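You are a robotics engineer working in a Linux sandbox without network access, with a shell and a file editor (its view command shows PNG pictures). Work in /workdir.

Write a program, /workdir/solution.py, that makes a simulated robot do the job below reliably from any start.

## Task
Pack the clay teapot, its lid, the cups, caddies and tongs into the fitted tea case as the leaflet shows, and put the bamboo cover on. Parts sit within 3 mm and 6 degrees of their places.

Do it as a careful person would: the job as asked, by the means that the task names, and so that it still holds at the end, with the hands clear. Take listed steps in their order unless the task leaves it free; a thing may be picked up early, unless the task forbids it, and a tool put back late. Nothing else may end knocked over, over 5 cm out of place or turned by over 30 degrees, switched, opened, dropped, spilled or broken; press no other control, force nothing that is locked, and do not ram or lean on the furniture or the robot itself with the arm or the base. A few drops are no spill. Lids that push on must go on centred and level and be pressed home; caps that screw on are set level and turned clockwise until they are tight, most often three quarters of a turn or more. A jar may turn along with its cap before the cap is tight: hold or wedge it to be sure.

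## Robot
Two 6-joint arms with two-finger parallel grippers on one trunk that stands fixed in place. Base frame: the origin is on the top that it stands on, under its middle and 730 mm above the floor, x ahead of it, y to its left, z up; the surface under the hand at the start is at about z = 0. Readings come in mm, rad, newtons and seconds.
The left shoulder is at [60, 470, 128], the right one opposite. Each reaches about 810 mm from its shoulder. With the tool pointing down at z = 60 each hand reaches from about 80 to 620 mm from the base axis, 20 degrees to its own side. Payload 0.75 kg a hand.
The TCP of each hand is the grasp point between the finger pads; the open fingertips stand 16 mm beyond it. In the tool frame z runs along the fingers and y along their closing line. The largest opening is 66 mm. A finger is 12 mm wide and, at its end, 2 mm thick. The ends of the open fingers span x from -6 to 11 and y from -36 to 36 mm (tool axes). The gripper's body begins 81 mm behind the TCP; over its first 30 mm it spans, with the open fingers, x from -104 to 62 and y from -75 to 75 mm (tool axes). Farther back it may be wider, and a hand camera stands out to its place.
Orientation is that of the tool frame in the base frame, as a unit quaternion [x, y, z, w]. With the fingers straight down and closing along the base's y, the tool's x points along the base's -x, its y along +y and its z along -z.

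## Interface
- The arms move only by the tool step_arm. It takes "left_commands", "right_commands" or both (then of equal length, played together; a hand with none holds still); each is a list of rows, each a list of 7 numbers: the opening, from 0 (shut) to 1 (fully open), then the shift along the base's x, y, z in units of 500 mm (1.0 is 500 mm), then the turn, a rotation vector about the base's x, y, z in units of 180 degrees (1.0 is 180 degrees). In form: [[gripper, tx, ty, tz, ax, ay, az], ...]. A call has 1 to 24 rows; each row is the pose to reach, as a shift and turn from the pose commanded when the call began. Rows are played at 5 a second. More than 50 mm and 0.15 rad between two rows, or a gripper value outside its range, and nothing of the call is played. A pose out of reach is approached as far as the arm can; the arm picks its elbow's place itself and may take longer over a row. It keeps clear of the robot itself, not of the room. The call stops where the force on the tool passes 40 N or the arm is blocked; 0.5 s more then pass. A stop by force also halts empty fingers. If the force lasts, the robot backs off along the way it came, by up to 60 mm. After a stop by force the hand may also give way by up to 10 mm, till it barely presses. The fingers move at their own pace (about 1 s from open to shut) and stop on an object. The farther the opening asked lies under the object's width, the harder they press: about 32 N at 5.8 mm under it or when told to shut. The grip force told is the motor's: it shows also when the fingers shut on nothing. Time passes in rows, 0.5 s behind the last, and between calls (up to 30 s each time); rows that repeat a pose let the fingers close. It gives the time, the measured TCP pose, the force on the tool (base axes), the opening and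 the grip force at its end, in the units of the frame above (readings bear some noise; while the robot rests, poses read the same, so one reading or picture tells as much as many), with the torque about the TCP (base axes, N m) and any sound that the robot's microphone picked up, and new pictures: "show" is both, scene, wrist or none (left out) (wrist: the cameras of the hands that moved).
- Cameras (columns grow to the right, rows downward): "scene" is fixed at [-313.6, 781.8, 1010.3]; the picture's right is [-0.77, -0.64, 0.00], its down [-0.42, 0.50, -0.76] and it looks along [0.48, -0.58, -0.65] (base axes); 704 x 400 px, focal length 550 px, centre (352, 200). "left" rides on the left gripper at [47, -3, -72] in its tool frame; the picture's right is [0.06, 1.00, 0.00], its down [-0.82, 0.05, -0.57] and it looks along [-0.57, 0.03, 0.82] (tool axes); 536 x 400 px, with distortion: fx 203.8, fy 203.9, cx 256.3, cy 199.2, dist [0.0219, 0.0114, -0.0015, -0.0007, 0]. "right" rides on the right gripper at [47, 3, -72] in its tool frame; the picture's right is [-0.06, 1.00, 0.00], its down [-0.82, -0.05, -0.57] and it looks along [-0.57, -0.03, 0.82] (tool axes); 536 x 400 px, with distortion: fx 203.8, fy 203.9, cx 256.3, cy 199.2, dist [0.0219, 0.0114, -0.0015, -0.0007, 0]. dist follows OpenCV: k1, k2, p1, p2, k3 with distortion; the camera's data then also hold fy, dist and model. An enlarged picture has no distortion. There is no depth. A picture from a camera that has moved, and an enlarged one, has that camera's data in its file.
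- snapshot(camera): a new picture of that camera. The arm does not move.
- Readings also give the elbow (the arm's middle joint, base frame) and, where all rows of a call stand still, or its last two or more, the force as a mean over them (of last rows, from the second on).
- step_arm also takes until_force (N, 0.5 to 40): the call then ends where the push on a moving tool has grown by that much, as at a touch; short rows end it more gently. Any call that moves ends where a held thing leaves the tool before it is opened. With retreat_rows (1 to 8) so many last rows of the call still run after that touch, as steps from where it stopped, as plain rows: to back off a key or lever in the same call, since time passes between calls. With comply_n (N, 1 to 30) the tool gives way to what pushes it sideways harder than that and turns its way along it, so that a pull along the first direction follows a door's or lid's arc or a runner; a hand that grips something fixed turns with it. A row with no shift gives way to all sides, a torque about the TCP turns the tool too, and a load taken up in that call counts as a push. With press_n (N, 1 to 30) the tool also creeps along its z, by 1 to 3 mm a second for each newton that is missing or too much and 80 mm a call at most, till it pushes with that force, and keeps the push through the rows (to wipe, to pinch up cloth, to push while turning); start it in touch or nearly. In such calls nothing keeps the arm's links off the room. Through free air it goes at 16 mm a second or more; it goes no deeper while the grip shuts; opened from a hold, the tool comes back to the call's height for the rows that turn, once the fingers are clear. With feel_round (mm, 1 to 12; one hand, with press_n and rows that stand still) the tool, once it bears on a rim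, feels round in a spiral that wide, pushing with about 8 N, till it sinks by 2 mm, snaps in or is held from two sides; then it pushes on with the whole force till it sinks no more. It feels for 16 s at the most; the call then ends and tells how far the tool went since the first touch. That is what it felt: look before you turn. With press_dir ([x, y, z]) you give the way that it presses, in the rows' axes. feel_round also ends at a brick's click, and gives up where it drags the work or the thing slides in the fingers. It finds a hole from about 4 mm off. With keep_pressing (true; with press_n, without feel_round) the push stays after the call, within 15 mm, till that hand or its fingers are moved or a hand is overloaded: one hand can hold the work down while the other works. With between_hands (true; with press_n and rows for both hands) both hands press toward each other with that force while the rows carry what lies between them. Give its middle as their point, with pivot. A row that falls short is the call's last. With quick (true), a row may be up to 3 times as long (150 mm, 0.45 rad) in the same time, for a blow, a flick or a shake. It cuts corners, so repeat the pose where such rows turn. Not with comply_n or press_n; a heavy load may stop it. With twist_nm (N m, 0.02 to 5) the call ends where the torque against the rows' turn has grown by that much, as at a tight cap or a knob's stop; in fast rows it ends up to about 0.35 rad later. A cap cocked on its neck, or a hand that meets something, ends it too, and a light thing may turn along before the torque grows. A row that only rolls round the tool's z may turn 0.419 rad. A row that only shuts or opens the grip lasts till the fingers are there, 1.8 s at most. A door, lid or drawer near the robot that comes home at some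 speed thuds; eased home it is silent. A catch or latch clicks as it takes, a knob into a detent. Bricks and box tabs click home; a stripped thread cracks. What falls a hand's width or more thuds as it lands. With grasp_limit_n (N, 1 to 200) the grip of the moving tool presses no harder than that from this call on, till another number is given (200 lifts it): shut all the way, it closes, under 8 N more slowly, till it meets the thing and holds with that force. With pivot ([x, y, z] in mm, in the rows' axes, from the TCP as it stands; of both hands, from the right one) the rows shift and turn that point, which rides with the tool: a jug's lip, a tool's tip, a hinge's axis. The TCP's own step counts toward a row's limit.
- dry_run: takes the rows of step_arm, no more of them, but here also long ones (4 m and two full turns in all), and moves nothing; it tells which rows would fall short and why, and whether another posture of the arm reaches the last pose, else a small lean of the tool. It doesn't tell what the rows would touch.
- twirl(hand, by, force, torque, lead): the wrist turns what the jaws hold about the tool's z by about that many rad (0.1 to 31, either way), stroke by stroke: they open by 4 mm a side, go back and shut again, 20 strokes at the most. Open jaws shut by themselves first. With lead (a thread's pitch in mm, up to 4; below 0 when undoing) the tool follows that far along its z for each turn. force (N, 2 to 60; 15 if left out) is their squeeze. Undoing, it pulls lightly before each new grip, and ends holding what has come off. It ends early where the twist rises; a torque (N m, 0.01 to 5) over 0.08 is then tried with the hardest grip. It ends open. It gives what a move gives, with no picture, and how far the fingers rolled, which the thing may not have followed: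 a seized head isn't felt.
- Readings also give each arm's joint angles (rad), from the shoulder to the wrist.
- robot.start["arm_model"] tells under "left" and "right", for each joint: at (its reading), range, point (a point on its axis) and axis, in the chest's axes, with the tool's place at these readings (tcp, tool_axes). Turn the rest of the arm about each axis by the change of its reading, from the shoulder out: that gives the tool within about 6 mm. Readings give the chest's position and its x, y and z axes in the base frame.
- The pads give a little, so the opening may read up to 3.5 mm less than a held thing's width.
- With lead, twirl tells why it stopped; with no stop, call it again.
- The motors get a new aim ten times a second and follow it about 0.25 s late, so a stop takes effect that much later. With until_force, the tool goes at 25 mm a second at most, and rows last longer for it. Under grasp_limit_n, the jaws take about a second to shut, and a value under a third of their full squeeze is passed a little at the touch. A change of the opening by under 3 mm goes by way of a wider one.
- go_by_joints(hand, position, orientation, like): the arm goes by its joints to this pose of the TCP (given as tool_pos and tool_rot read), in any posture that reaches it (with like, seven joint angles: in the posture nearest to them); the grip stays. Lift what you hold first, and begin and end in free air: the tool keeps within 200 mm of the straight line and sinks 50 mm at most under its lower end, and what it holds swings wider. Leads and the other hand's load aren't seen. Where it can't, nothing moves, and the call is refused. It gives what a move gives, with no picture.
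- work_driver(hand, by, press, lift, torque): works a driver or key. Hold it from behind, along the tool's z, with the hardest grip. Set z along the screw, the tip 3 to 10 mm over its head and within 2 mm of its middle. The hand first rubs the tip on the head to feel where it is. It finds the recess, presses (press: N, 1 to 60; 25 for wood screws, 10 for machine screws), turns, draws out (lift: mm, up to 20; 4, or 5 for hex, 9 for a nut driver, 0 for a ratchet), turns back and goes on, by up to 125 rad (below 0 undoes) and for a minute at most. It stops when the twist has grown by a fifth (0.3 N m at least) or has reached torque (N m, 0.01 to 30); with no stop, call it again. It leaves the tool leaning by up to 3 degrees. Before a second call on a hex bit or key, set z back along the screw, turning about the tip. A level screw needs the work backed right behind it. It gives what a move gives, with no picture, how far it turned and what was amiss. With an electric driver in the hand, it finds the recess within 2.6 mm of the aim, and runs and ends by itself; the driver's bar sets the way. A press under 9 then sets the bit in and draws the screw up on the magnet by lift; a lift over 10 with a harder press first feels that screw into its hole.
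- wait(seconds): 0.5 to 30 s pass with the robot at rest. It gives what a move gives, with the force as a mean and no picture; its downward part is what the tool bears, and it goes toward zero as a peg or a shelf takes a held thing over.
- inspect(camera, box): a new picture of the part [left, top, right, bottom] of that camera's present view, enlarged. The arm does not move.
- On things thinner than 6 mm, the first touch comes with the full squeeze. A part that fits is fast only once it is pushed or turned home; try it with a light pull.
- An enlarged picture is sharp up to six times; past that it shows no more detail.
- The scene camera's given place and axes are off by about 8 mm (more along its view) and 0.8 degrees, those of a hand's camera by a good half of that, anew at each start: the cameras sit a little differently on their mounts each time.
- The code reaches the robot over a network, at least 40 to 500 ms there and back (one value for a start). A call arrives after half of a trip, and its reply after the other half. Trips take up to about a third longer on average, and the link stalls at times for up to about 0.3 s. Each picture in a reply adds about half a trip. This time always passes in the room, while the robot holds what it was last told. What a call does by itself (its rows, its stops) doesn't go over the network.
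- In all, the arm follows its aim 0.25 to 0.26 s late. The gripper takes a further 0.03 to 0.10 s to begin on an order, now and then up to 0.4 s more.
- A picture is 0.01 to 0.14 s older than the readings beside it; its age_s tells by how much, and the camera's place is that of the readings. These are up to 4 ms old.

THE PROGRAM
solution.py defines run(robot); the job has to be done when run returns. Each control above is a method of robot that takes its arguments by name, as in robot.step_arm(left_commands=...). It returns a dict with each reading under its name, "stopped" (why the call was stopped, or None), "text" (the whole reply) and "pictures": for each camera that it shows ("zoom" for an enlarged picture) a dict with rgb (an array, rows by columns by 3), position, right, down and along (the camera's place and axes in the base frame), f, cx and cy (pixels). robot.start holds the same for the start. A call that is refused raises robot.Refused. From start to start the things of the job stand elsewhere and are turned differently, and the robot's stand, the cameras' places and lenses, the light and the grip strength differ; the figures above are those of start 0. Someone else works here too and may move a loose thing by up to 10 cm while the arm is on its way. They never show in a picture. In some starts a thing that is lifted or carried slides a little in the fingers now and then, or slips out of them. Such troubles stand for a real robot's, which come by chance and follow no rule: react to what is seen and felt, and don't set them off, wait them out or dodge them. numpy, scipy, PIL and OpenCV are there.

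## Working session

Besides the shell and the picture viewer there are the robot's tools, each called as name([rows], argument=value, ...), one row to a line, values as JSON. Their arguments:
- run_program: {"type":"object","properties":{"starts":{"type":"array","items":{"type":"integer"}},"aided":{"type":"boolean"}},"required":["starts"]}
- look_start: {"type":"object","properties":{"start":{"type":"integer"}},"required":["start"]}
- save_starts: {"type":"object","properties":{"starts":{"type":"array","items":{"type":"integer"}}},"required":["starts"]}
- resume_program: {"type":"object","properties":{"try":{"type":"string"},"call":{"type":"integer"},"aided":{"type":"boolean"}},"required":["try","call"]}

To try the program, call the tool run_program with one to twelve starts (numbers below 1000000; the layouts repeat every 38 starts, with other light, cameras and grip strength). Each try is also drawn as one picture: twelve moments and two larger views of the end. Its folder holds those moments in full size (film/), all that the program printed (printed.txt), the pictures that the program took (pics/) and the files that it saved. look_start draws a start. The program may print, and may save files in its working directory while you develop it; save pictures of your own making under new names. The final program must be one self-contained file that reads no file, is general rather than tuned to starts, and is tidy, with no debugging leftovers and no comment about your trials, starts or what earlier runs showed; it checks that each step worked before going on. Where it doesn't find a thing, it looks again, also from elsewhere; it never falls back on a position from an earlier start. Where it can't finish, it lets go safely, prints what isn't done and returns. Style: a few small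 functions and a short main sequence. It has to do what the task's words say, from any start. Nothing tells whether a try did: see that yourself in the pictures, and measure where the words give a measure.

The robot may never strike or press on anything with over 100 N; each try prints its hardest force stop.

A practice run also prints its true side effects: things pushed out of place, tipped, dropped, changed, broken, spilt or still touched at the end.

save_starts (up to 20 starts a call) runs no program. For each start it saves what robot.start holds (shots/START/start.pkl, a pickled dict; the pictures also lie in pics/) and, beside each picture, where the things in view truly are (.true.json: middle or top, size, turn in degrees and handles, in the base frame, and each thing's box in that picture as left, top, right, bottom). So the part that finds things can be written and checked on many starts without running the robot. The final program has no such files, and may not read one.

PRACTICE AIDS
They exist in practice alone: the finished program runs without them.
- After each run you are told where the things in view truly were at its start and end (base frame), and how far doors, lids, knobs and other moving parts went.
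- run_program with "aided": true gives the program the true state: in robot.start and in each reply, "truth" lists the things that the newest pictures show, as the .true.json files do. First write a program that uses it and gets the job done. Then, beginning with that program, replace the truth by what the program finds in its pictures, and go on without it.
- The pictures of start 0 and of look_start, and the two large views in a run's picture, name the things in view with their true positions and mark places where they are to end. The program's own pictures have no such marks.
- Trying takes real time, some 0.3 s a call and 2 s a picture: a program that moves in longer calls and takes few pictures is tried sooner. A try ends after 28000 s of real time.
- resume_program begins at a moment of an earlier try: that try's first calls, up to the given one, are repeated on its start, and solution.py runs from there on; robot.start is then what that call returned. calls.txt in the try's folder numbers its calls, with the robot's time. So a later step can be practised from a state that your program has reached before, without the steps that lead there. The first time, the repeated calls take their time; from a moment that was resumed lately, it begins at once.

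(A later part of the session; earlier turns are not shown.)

```bash
cd /workdir; md5sum solution.py old/solution_final2.py; wc -l src/*.py; cat src/d_job.py
```

```text
3e63a9ea07a1eb922e8980d3fe9429c8  solution.py
3e63a9ea07a1eb922e8980d3fe9429c8  old/solution_final2.py
  298 src/a_model.py
  246 src/b_vision.py
  303 src/c_arm.py
  322 src/d_job.py
  181 src/z_debug.py
 1350 total


# ---------------------------------------------------------------- the job

# Where the left hand looks over the table (x, y, turn, tilt), and how it looks at the case (lean, roll, swing).
SURVEY = ((340, 420, -50, 0), (340, 150, 25, 0), (270, 150, 25, 15),
          (270, 150, -50, 15), (60, 150, -50, 15), (130, 350, 0, 15))
AROUND = (30, 0, 0), (10, 75, 0), (25, 150, 40), (10, 30, 0), (30, -40, -40), (10, -100, 0), (25, -155, 0)
GLANCES = (20, 0, -45), (20, 0, 45), (0, -90, 0)
NUDGES = np.array([(0, 0), (0, 1), (0, -1), (1, 0), (-1, 0)])
# A part that has sunk into a snug hollow is centred by it, even if it is seen this far off. Only the cups have room.
SNUG = 5


class Packer:
    def __init__(self, robot):
        self.arms = Arm(robot, "left"), Arm(robot, "right")
        self.case, self.things, self.packed = None, [STAND], {}

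    def others(self, *but):
        return [thing for thing in self.things if thing not in but]

    def partner(self, arm):
        return self.arms[arm is self.arms[0]]

    def travel(self, arm, goal):
        """Moves an arm through free air, with the other one out of its way."""
        if goal is not arm.home:
            self.park(self.partner(arm))
        arm.follow(route(arm, goal, [*self.others(arm.load), Thing(GRIPPER, self.partner(arm).tool)]))

    def park(self, arm):
        if apart(arm.tool, arm.home)[0] > 80:
            self.travel(arm, arm.home)

    def look_from(self, arm, stops):
        """A list with the view from the first of these poses that the arm gets to."""
        for stop in stops:
            if arm.strain(stop) < 0.2 and clearance(apply(stop, hand_points(66)), self.things) > 20:
                with suppress(Trouble):
                    self.travel(arm, stop)
                    return [arm.look()]
        return []

    def survey(self, height=280):
        views = []
        for arm, (x, y, turn, tilt) in product(self.arms, SURVEY):
            stop = pose(x, y * arm.sign, height, rz=turn * arm.sign * DEG) @ pose(ry=pi + tilt * DEG)
            views += self.look_from(arm, [stop])
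        return views

    def circle(self, arm, target, distance, angles):
        for lean, roll, swing in angles:
            inward = unit((arm.shoulder - target) * [1, 1, 0])
            yield from self.look_from(arm, [viewpoint(arm, target + short * inward, distance, lean + more, roll, swing)
                                            for short, more in product((0, 80, 160), (0, 10, 20))])

    def find(self, views, *kinds):
        earlier, self.things = self.things, [STAND, self.case]
        for kind in kinds:
            thing = search(views, kind, self.things, [other.pose for other in earlier if other.kind is kind])
            if thing.support < kind.sure and kind is LEAFLET:
                raise Trouble("the leaflet, which the arms must avoid, cannot be found")
            self.things.append(thing)
            if thing.support < kind.sure:
                self.relocate(thing)

    def relocate(self, thing, *hints):
        """Looks closely for a thing where it last was, then over the whole table, then at the likeliest places."""
        known, near, views = self.others(thing, *(self.packed if thing is self.case else ())), [thing], []
        kind, hints = thing.kind, (thing.pose, *hints)
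        for enough in kind.sure - np.linspace(0, 0.12, 4):
            arm = min(self.arms, key=lambda arm: norm(arm.shoulder - near[-1].middle))
            close = list(self.circle(arm, near[-1].middle * [1, 1, 0], 180 + kind.shape.size[2], GLANCES))
            found = search(close, kind, known, hints, kind in LYING)
            if found.support < enough:
                views = (views or self.survey()) + close
                found = search(views, kind, known + near[1:], hints, kind in LYING)
            if found.support >= enough:
                thing.lost, thing.tried = False, ()
                tell_top(close, found)
                return self.move(thing, found.pose)
            near.append(found)
        raise Trouble(f"the {kind.name} cannot be found")

    def move(self, thing, where):
        thing.pose = where
        for part, place in self.packed.items():
            part.pose = self.case.pose @ place

    def explore(self, height):
        """Calibrates the arms on the case and finds all things."""
        for arm in self.arms:
            arm.anchor()
        views = self.survey(height)
        for arm in {view.arm for view in views}:
            arm.tint = colour_cast([view for view in views if view.arm is arm])
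        sightings = [sighting for view in views for sighting in sight_case(view)]
        self.case = Thing(CASE, calibrate(self.arms, sightings)[0])
        self.find(views, LEAFLET, COVER)
        for arm in self.arms[::-1]:
            for view in self.circle(arm, self.case.middle, 160, AROUND):
                views.append(view)
                sightings += sight_case(view)
                self.case.pose = calibrate(self.arms, sightings)[0]
        agreeing = calibrate(self.arms, sightings)[1] < 12
        self.case.pose, misses = calibrate(self.arms, list(compress(sightings, agreeing)))
        if sum(misses < 8) < 12:
            raise Trouble("the views of the case do not agree")
        self.find(views, LEAFLET, COVER, TEAPOT, LID, CUP, CUP, CUP, CUP, HEXAGON, SQUARE, TONGS)

    def prepare(self):
        for height in (280, 310, 260):
            try:
                return self.explore(height)
            except Trouble as trouble:
                print(f"Looking again: {trouble}.")
        raise Trouble("not all things can be found")

    def see(self, view, thing, slack, expected=None, least=0.2):
        """Updates a thing's pose from a view. The farther off it seems, the better the view must bear that out."""
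        guess = thing if expected is None else Thing(thing.kind, expected)
        hiding = [other for other in self.others(thing) if other.kind is CUP or not holds(other, guess.pose)]
        seen = measure(view, guess, slack, hiding)
        if seen.support < least + norm(seen.middle - guess.middle) / 80:
            thing.lost = True
            raise Trouble(f"no {thing.kind.name} in the expected place")
        thing.support = seen.support
        self.move(thing, seen.pose)

    def see_case(self, view):
        shown = view.shows(self.case.points, self.others(self.case)).mean()
        if shown > 0.1:
            self.see(view, self.case, NEARBY, level(self.case.pose), min(shown - 0.2, 0.2))

    def take(self, arm, thing, grasp):
        """Brings the fingers round a thing by sight, shuts them and lifts it."""
        grip = thing.grip
        thing.tried += (thing.pose @ grasp,)
        self.travel(arm, thing.pose @ grasp @ pose(z=-STANDOFF))
        for distance, opening in ((40, 66), (10, grip.width + 24), (0, grip.width + 24)):
            view = arm.look()
            self.see(view, thing, ON_TABLE if thing.stands else LOOSE)
            if tell_top([view], thing):
                raise Trouble("it lies the other way round")
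            arm.grip, goal = min(opening / 66, 1), thing.pose @ grasp @ pose(z=-distance)
            arm.glide(goal, 4 + distance)
            if apart(arm.tool, goal)[0] > 8 + distance / 2:
                raise Trouble("the fingers are blocked")
        squared = PADS @ pose(rx=np.arctan(grasp[2, 1] / grasp[2, 2])) @ inv(PADS)
        arm.load, arm.width, arm.hold = thing, grip.width, squared @ inv(arm.tool) @ thing.pose
        arm.set_fingers(0, grasp_limit_n=grip.force)
        arm.glide(pose(z=LIFT) @ arm.tool, 15)

    def see_load(self, arm):
        view = arm.look()
        self.see(view, arm.load, IN_HAND)
        arm.hold = inv(arm.tool) @ arm.load.pose
        self.see_case(view)

    def insert(self, arm, seat, depth, play):
        """Brings the load down over its seat by sight, and lets go once it is seen to be in."""
        grip = GRIPS[arm.load.kind]
        self.travel(arm, pose(z=grip.rise) @ self.case.pose @ seat @ inv(arm.hold))
        for nudge in grip.nudge * NUDGES:
            aim = pose(*nudge) @ seat
            for height in depth + np.geomspace(grip.rise - depth - 5, 4, 4):
                self.see_load(arm)
                arm.glide(pose(z=height) @ self.case.pose @ aim @ inv(arm.hold), 12)
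            lower(arm, self.case.pose @ aim, depth)
            self.see_load(arm)
            if entered(arm.load, self.case.pose @ seat, play, depth):
                return release(arm)
            arm.glide(pose(z=25) @ arm.tool)
        arm.load.lost = True
        raise Trouble("it does not go in")

    def check(self, arm, thing, seat, play):
        """Makes sure that a thing sits in its place; if one view leaves a doubt, from three more sides."""
        view = arm.look()
        self.see_case(view)
        target, height = self.case.pose @ seat, 5.5 if thing.kind is LID else 3.3
        self.see(view, thing, IN_HAND, target)
        if thing.support < 0.55:
            views = list(self.circle(arm, thing.middle, 170, GLANCES))
            thing.lost = confirm(views, thing, IN_HAND, self.others(thing)).support < 0.35
        thing.lost |= not sits(thing, target, SNUG, height)
        if thing.lost or not sits(thing, target, play, height):
            raise Trouble("it does not sit right")
        self.packed[thing] = inv(self.case.pose) @ thing.pose
        offset = thing.middle - apply(target, thing.kind.shape.middle)
        print(f"In place: {thing.kind.name}, seen {norm(offset[:2]):.1f} mm aside.")

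    def set_down(self, arm, place):
        """Puts the load on a place or, if there is no way there, on what is right below it."""
        with suppress(Trouble):
            self.travel(arm, pose(z=30) @ place @ inv(arm.hold))
            self.see_load(arm)
        if arm.load:
            arm.load.lost |= place[2, 2] < 0.9
            lower(arm, arm.load.grounded().pose, arm.load.bottom)
            release(arm)

    def back_off(self, arm, place):
        """Sets down what the hand still holds, and brings it into free air."""
        with suppress(Trouble):
            if arm.load:
                self.set_down(arm, place)
        with suppress(Trouble):
            if arm.tool[2, 3] < 150 or arm.grip < 1:
                arm.load = None
                arm.set_fingers(66)
                arm.glide(arm.drawn_in(pose(z=50) @ arm.tool), learn=False)
                arm.anchor()

    def stage(self, thing, target):
        """Stands a thing on a spot from which a hand can bring it to the target, or at least turns it partway up."""
        others = self.others(thing)
        for arm, grasp, place in islice(stopovers(self.arms, thing, others), 150):
            askew = [Thing(thing.kind, place.pose @ pose(rz=error)) for error in (-0.12, 0.12)]
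            if not place.stands or all(plan(self.arms, start, target, others) for start in askew):
                self.take(arm, thing, grasp)
                return self.set_down(arm, place.pose)
        thing.lost = True
        raise Trouble("no hand can reach it")

    def bring(self, thing, seat, depth, play):
        target = self.case.pose @ seat
        way = plan(self.arms, thing, target, self.others(thing))
        if not way:
            return self.stage(thing, target)
        arm, grasp, turn = way
        below = [place for place in self.packed.values() if norm((place - seat)[:2, 3]) < 8]
        aim = pose(*(below[-1] - seat)[:2, 3] / 2) @ seat if below else seat
        if thing.kind is COVER:
            for view in self.look_from(arm, [pose(z=15) @ target @ turn @ grasp]):
                self.see_case(view)
        self.take(arm, thing, grasp)
        self.insert(arm, aim @ turn, depth, play - 0.6)
        self.check(arm, thing, seat @ turn, play)

    def pack(self, kind, seat, depth):
        thing = min((thing for thing in self.others(*self.packed) if thing.kind is kind),
                    key=lambda thing: norm(thing.middle - self.case.middle))
        origin = level(thing.pose)
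        for attempt in range(10):
            for lost in [other for other in self.things if other.lost]:
                self.relocate(lost, self.case.pose @ seat)
            if thing.stands:
                origin = level(thing.pose)
            try:
                self.bring(thing, seat, depth, 2.2 + attempt / 10 if kind is CUP else SNUG)
            except Trouble as trouble:
                print(f"Setback with the {kind.name}: {trouble}.")
                for arm in self.arms:
                    self.back_off(arm, origin)
            if thing in self.packed:
                return
        raise Trouble(f"the {kind.name} cannot be packed")


def colour_cast(views):
    """How far a camera's colours are off, told by the table cloth."""
    chroma = np.vstack([view.chroma[(view.tones[..., 0] > 35) & (view.chroma[..., 0] < -0.08)] for view in views])
    return np.float32(np.median(chroma, axis=0) - np.mean(CLOTH[:2], axis=0))


def sight_case(view):
    """A list with the view and the case's pose in its camera's frame, if the case shows well."""
    cases = [recognise(view, CASE, spot, UNCALIBRATED) for spot in spots([view], CASE, CASE.shape.middle[2])[:1]]
    return [(view, inv(view.camera) @ case.pose) for case in cases
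            if case.support > 0.6 and view.shows(case.points).mean() > 0.4]


def tell_top(views, thing):
    """Turns a caddy's pose end for end where its print asks for that, and tells whether it did."""
    wrong = thing.kind in PRINTS and sum(uprightness(view, thing) for view in views) < -0.12
    if wrong:
        thing.pose = thing.pose @ pose(*2 * thing.kind.shape.middle, rx=pi)
    return wrong


def sits(thing, target, play, height):
    """Whether a thing is straight in its place, within this play to the sides and upward."""
    off, axis = inv(target) @ thing.pose, thing.kind.shape.middle * [[1, 1, 1], [1, 1, 2]]
    shifts, turn = apply(off, axis) - axis, coords(off)[3:5 if thing.kind.symmetry > 6 else 6]
    return norm(shifts[:, :2], axis=1).min() < play and -5 < shifts[0, 2] < height and norm(turn) < 5.5 * DEG


def entered(thing, target, play, depth):
    """Whether a held thing has gone into a hollow of this depth with both its ends."""
    slant = np.ptp(thing.kind.shape.points[:, :2] @ (inv(target) @ thing.pose)[2, :2])
    return slant < depth / 2 and sits(thing, target, play, depth / 2)


def lower(arm, target, start):
    """Lowers the load in short steps until it is at the target or stuck."""
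    for height in np.linspace(start, 0, int(abs(start)) // 3 + 2):
        arm.glide(pose(z=height) @ target @ inv(arm.hold))
        if (arm.load.pose - target)[2, 3] > height + 6:
            break


def release(arm):
    opening, arm.load = arm.opening + 14, None
    arm.set_fingers(opening)
    arm.glide(arm.tool @ pose(z=-STANDOFF), 15)
    arm.set_fingers(66)


def run(robot):
    packer = Packer(robot)
    try:
        packer.prepare()
        for kind, seat, depth in PACKING:
            packer.pack(kind, seat, depth)
    except Trouble as trouble:
        left = [kind.name for kind, _, _ in PACKING[len(packer.packed):]]
        print(f"Stopped, as {trouble}. Not in place: {', '.join(left)}.")
    for arm in packer.arms:
        with suppress(Trouble):
            packer.park(arm)
```

```bash
cd /workdir; cat src/b_vision.py
```

```text
# ---------------------------------------------------------------- seeing

# How far a thing may lie from where it is expected, along and about the room's axes.
UNCALIBRATED = 30, 30, 30, 6 * DEG, 6 * DEG, 12 * DEG
ON_TABLE = 15, 15, 1.5, DEG / 2, DEG / 2, 10 * DEG
ANYHOW = 20, 20, 20, 15 * DEG, 15 * DEG, 15 * DEG
NEARBY = 3, 3, 1.5, DEG / 2, DEG / 2, DEG
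IN_HAND = 2, 2, 1.5, 1.2 * DEG, 1.2 * DEG, 3 * DEG
LOOSE = 6, 6, 5, 8 * DEG, 8 * DEG, 8 * DEG


def sample(image, pixels):
    pixels = pixels.astype(np.float32)
    return cv2.remap(image, pixels[..., 0], pixels[..., 1], cv2.INTER_LINEAR) if pixels.size else pixels[..., 0]


class View:
    """An undistorted picture of a hand camera, with the joint readings it was taken at."""

    def __init__(self, arm, picture):
        self.arm, self.joints = arm, arm.joints
        self.lens = np.array([[picture["f"], 0, picture["cx"] - 0.25],
                              [0, picture["fy"], picture["cy"] - 0.25], [0, 0, 1]])
        rgba = np.dstack([picture["rgb"], np.ones(picture["rgb"].shape[:2])]).astype(np.float32)
        rgba = cv2.undistort(rgba, self.lens, np.array(picture["dist"]))
        red, green, blue, valid = cv2.split(cv2.GaussianBlur(rgba, (0, 0), 0.6))
        self.tones = np.dstack([(red + green + blue) / 3, 2 * (red - green), 2 * (blue - green)])
        self.chroma = np.log((np.dstack([red, blue]) + 4) / (green[..., None] + 4))
        rays = self.rays(np.mgrid[2:valid.shape[1]:4, 2:valid.shape[0]:4].T)
        hidden = fingers(round(arm.opening)).hides(
            apply(arm.mount, 200 * rays.reshape(-1, 3)), arm.mount[:3, 3], 1)
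        hidden = cv2.resize(np.float32(hidden.reshape(rays.shape[:2])), valid.shape[::-1])
        self.clear = cv2.erode(np.float32(valid - hidden > 0.6), np.ones((5, 5)), borderValue=0)

    @property
    def camera(self):
        return self.arm.true_pose(self.joints) @ self.arm.mount

    def rays(self, pixels):
        return np.insert(pixels, 2, 1, axis=-1) @ inv(self.lens).T

    def project(self, points):
        """Pixels of points that are given in the camera's frame."""
        scaled = points[..., :2] / np.maximum(points[..., 2:], 0.01)
        return (scaled * self.lens.diagonal()[:2] + self.lens[:2, 2]).clip(-1e4, 1e4)

    def likeness(self, colour):
        """From 0 to 1, how well each pixel suits a material."""
        start, end, width = (np.float32(value) for value in colour)
        offset, line = self.chroma - self.arm.tint - start, end - start
        miss = offset - (offset @ line / (line @ line)).clip(0, 1)[..., None] * line
        return np.float32(1 / (1 + ((miss ** 2).sum(-1) / width ** 2) ** 2))

    @lru_cache(8)
    def layers(self, kind):
        """The picture's tones, and how well each pixel suits a kind of thing."""
        return np.dstack([self.tones, np.maximum(self.likeness(kind.colour), self.likeness(kind.trim or kind.colour))])

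    def outline(self, shape, where):
        """Edge points of a shape, their pixels and the outward normals there."""
        local = inv(self.camera) @ where
        points, along, outward = shape.outline(inv(local)[:3, 3])
        pixels, ahead, beside = (self.project(apply(local, points + 0.1 * d)) for d in (0, along, outward))
        normals = unit(ahead - pixels)[:, ::-1] * [1, -1]
        return points, pixels, normals * np.sign(((beside - pixels) * normals).sum(1))[:, None]

    def shows(self, points, others=()):
        """Which points of the room are in the picture and not behind the fingers or other things."""
        camera = self.camera
        shown = sample(self.clear, self.project(apply(inv(camera), points))[None])[0] > 0.9
        for other in others:
            back = inv(other.pose)
            shown[shown] = ~other.kind.shape.hides(apply(back, points[shown]), (back @ camera)[:3, 3], 1)
        return shown


def find_edges(view, layers, pixels, normals, reach):
    """How far along each normal the likeliest edge lies, and how well it suits the thing."""
    steps = np.arange(-reach - 2, reach + 2.01, 0.5)
    lines = pixels[:, None] + steps[:, None] * normals[:, None]
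    sideways = normals[:, None, ::-1] * [1, -1]
    profile = sum(sample(layers, lines + k * sideways) for k in (-1.5, 0, 1.5)) / 3
    strength = norm(profile[:, 5:-1, :3] - profile[:, 1:-5, :3], axis=-1)
    inside, outside = profile[:, 1:-7, 3], profile[:, 7:-1, 3]
    before, here, after = strength[:, :-2], strength[:, 1:-1], strength[:, 2:]
    offsets = steps[4:-4] + ((after - before) / np.maximum(4 * (2 * here - before - after), 1e-6)).clip(-0.5, 0.5)
    merit = (here >= before) * (here > after) * (here > 4) * np.sqrt(here) * (0.2 + inside)
    if reach > 3:
        merit *= 1.3 - outside
    best = np.arange(len(pixels)), (merit * np.exp(-0.5 * (offsets / reach) ** 2)).argmax(1)
    return offsets[best], (merit[best] > 0) * np.minimum(0.3 + inside[best], 1) * np.minimum(here[best] / 10, 1)


def fit(view, kind, guess, slack, reach, others=()):
    """Fits a thing's edges to the picture, starting up to reach (mm) off.

    Slack tells how far it may plausibly lie from the guess.
    The result's support is the share of its outline that the picture bears out.
    """
    layers = view.layers(kind)
    to_camera, where, axes = inv(view.camera), guess, np.kron(np.eye(2), guess[:3, :3])
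    stiffness = axes.T / np.square(slack) @ axes
    scale = view.lens[0, 0] / max(apply(to_camera @ guess, kind.shape.middle)[2], 80)
    for span in np.geomspace(max(reach * scale, 3), 1.5, 7):
        points, pixels, normals = view.outline(kind.shape, where)
        shown = view.shows(apply(where, points), others)
        if shown.sum() < 12:
            return Thing(kind, guess)
        points, pixels, normals = points[shown], pixels[shown], normals[shown]
        offsets, trust = find_edges(view, layers, pixels, normals, span)
        edges = pixels + offsets[:, None] * normals
        for _ in range(4):
            misses, *nudged = (((edges - view.project(apply(to_camera @ where, points + d))) * normals).sum(1)
                               for d in (0, *np.eye(3) / 100))
            slopes = 100 * (misses - nudged).T
            slopes = np.c_[slopes, np.cross(points, slopes)]
            weighted = slopes.T * trust / (max(span / 4, 0.4) ** 2 + misses ** 2) / 8
            where = where @ pose(*np.linalg.solve(weighted @ slopes + stiffness,
                                                  weighted @ misses - stiffness @ coords(inv(guess) @ where)))
    hits = trust @ (abs(misses) < max(0.8, 0.6 * scale))
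    return Thing(kind, where, hits / max(shown.sum(), min(len(shown) / 4, 60)))


def measure(view, thing, slack, others=()):
    """The fit of a thing about where it is expected, unless it has clearly slid or swung in the fingers."""
    starts = [(thing.pose, slack), *((pose(z=-slip) @ thing.pose, LOOSE) for slip in (0, 8, 16) if slack is IN_HAND)]
    fits = [fit(view, thing.kind, *start, reach, others) for start in starts for reach in (2, 5, 10)]
    return max(fits, key=lambda seen: seen.support - min(norm(coords(inv(thing.pose) @ seen.pose) / slack) / 40, 0.14))


def uprightness(view, caddy):
    """How much better the leaves on a caddy's sides match the right way up than upside down."""
    size, shade = PRINTS[caddy.kind]
    leaf = cv2.fillPoly(np.zeros((49, 53), np.float32), [np.int32(2 * LEAF[:, 1:] + [26.5, -37.5])], shade)
    z, y = np.mgrid[-20:20.1:0.5, -16:16.1:0.5] * size
    patch, total = np.dstack([np.full_like(y, 18.9), y, z + 31]), 0
    for yaw in range(90, 450, 360 // caddy.kind.symmetry):
        side = inv(view.camera) @ caddy.pose @ pose(rz=yaw * DEG)
        if unit(inv(side)[:3, 3] - patch.mean((0, 1)))[0] > 0.15:
            seen = sample(view.tones[..., 0], view.project(apply(side, patch)))
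            right, wrong = (cv2.matchTemplate(image, cv2.blur(leaf, (3, 3)), cv2.TM_CCOEFF_NORMED).max()
                            for image in (seen, cv2.flip(seen, -1)))
            total += right ** 2 - wrong ** 2
    return total


def slide(view, signs, shape, guess):
    """Slides an outline over the picture to where it best bounds the colour marked in signs."""
    _, pixels, normals = view.outline(shape, guess)
    camera, middle = view.camera, apply(guess, shape.middle)
    centre = apply(inv(camera), middle)
    step = np.clip(shape.size.max() * view.lens[0, 0] / centre[2] / 50, 1.5, 6)
    shifts = np.mgrid[-12:13, -12:13].reshape(2, -1).T * step
    some = slice(None, None, len(pixels) // 120 + 1)
    inner, outer = (sample(signs, (pixels + k * step * normals)[some] + shifts[:, None]) for k in (-0.8, 0.8))
    scores = ((inner - outer) * (inner * outer != 0)).mean(1)
    ray = camera[:3, :3] @ view.rays(view.project(centre) + shifts[scores.argmax()])
    found = camera[:3, 3] + ray * (middle[2] - camera[2, 3]) / min(ray[2], -0.01)
    return scores.max(), pose(*found - middle) @ guess


def postures(kind, tilts):
    """A kind's turns: for each pair of a tilt and a spin about its own axis (degrees), all headings."""
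    angles = [(yaw, tilt, spin) for tilt, spin in tilts
              for yaw in (range(0, 360, 15) if tilt else np.arange(0, 360 / kind.symmetry, 7.5))]
    return [pose(0, 0, 0, *turn) for turn in Rotation.from_euler("ZYZ", angles, degrees=True).as_rotvec()]


def recognise(view, kind, spot, slack, others=(), floor=0, tilts=UPRIGHT):
    """The best fit of a kind of thing that rests about a spot, on a floor of this height."""
    guesses = [pose(z=floor) @ Thing(kind, pose(*spot) @ turn @ pose(*-kind.shape.middle)).grounded().pose
               for turn in postures(kind, tilts)]
    signs = (2 * view.likeness(kind.colour) - 1) * view.clear
    best = sorted((slide(view, signs, kind.shape, guess) for guess in guesses), key=lambda pair: -pair[0])
    reach = 3 + kind.shape.size.max() / 25
    fits = [fit(view, kind, where, slack, reach, others) for _, where in best[:min(4 * len(tilts), 12)]]
    return max(fits, key=lambda thing: thing.support)


TABLE = np.mgrid[-80:800:4, -540:540:4].transpose(1, 2, 0).astype(float)


def spots(views, kind, height, known=()):
    """The places at this height where the views agree on a patch of the kind's colour, the best first."""
    plane = np.insert(TABLE, 2, height, axis=-1)
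    total, weights = np.zeros(TABLE.shape[:2]), 1e-6
    for view in views:
        local = apply(inv(view.camera), plane)
        shown = view.shows(plane[::2, ::2].reshape(-1, 3), known).reshape(len(plane) // 2, -1)
        weight = np.kron(shown, np.ones((2, 2))) / (local ** 2).sum(-1)
        total, weights = total + weight * sample(view.likeness(kind.colour), view.project(local)), weights + weight
    blur = kind.shape.size[:2].mean() / 14
    patches = (cv2.GaussianBlur(total / weights, (0, 0), blur)
               - 0.7 * cv2.GaussianBlur(total / weights, (0, 0), 2 * blur))
    peaks = (patches == cv2.dilate(patches, np.ones((11, 11)))) & (patches > 0.01)
    return plane[peaks][np.argsort(-patches[peaks])]


def best_views(views, thing, known):
    """The three views that show a thing most fully and closely, the best last, with their worth."""
    worth = {view: view.shows(thing.points, known).mean() ** 3
             * (thing.kind.shape.size.min() / norm(view.camera[:3, 3] - thing.middle)) ** 2 for view in views}
    return {view: worth[view] for view in sorted(views, key=worth.get)[-3:]}


def confirm(views, thing, slack, known):
    """Refines a thing in its best views, and gives it their mean support."""
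    best, kind = best_views(views, thing, known), thing.kind
    reach = 4 + kind.shape.size.max() / 40
    for view in best:
        refined = fit(view, kind, thing.pose, np.divide(slack, 4), reach, known)
        thing = refined if refined.support > 0.4 else thing
    votes = sum(worth * fit(view, kind, thing.pose, NEARBY, reach, known).support for view, worth in best.items())
    return Thing(kind, thing.pose, votes / (sum(best.values()) + 0.0006))


def candidates(views, kind, known, count=6, slack=ON_TABLE, floor=0, tilts=UPRIGHT):
    """Fits of a kind of thing at so many of its likeliest spots."""
    for spot in spots(views, kind, floor + kind.shape.middle[2], known)[:count]:
        for view in best_views(views, Thing(kind, pose(*spot - kind.shape.middle)), known):
            thing = recognise(view, kind, spot, slack, known, floor, tilts)
            if norm(thing.middle - spot) < kind.shape.size.max():
                yield confirm(views, thing, slack, known)


def overlap(thing, others):
    """How deep a thing that stands on the table reaches into others, beyond what a fit may be off by."""
    return max(-3 - clearance(np.vstack([thing.points, thing.middle]), others), 0) if thing.stands else 0


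def search(views, kind, known, hints=(), fallen=False):
    """The likeliest thing of a kind, apart from the known things. Hints are poses that it may well have.

    One that may have fallen is also sought lying, on the case, and leaning on something.
    """
    found = [Thing(kind, pose()), *candidates(views, kind, known),
             *(confirm(views, Thing(kind, hint), ON_TABLE, known) for hint in hints)]
    if fallen:
        for floor, tilts in (0, LYING[kind]), (24, UPRIGHT), (24, LYING[kind]):
            found += candidates(views, kind, known, 3, ON_TABLE, floor, tilts)
        for tilts in ((20, 0), (20, 90), *UPRIGHT), tuple(product((45, 80, 120), range(0, 360 // kind.symmetry, 45))):
            leaning = candidates(views, kind, known, 2, ANYHOW, 12, tilts)
            found += [Thing(kind, thing.pose, thing.support - 0.1) for thing in leaning]
    return max(found, key=lambda thing: thing.support - 0.05 * overlap(thing, known))
```

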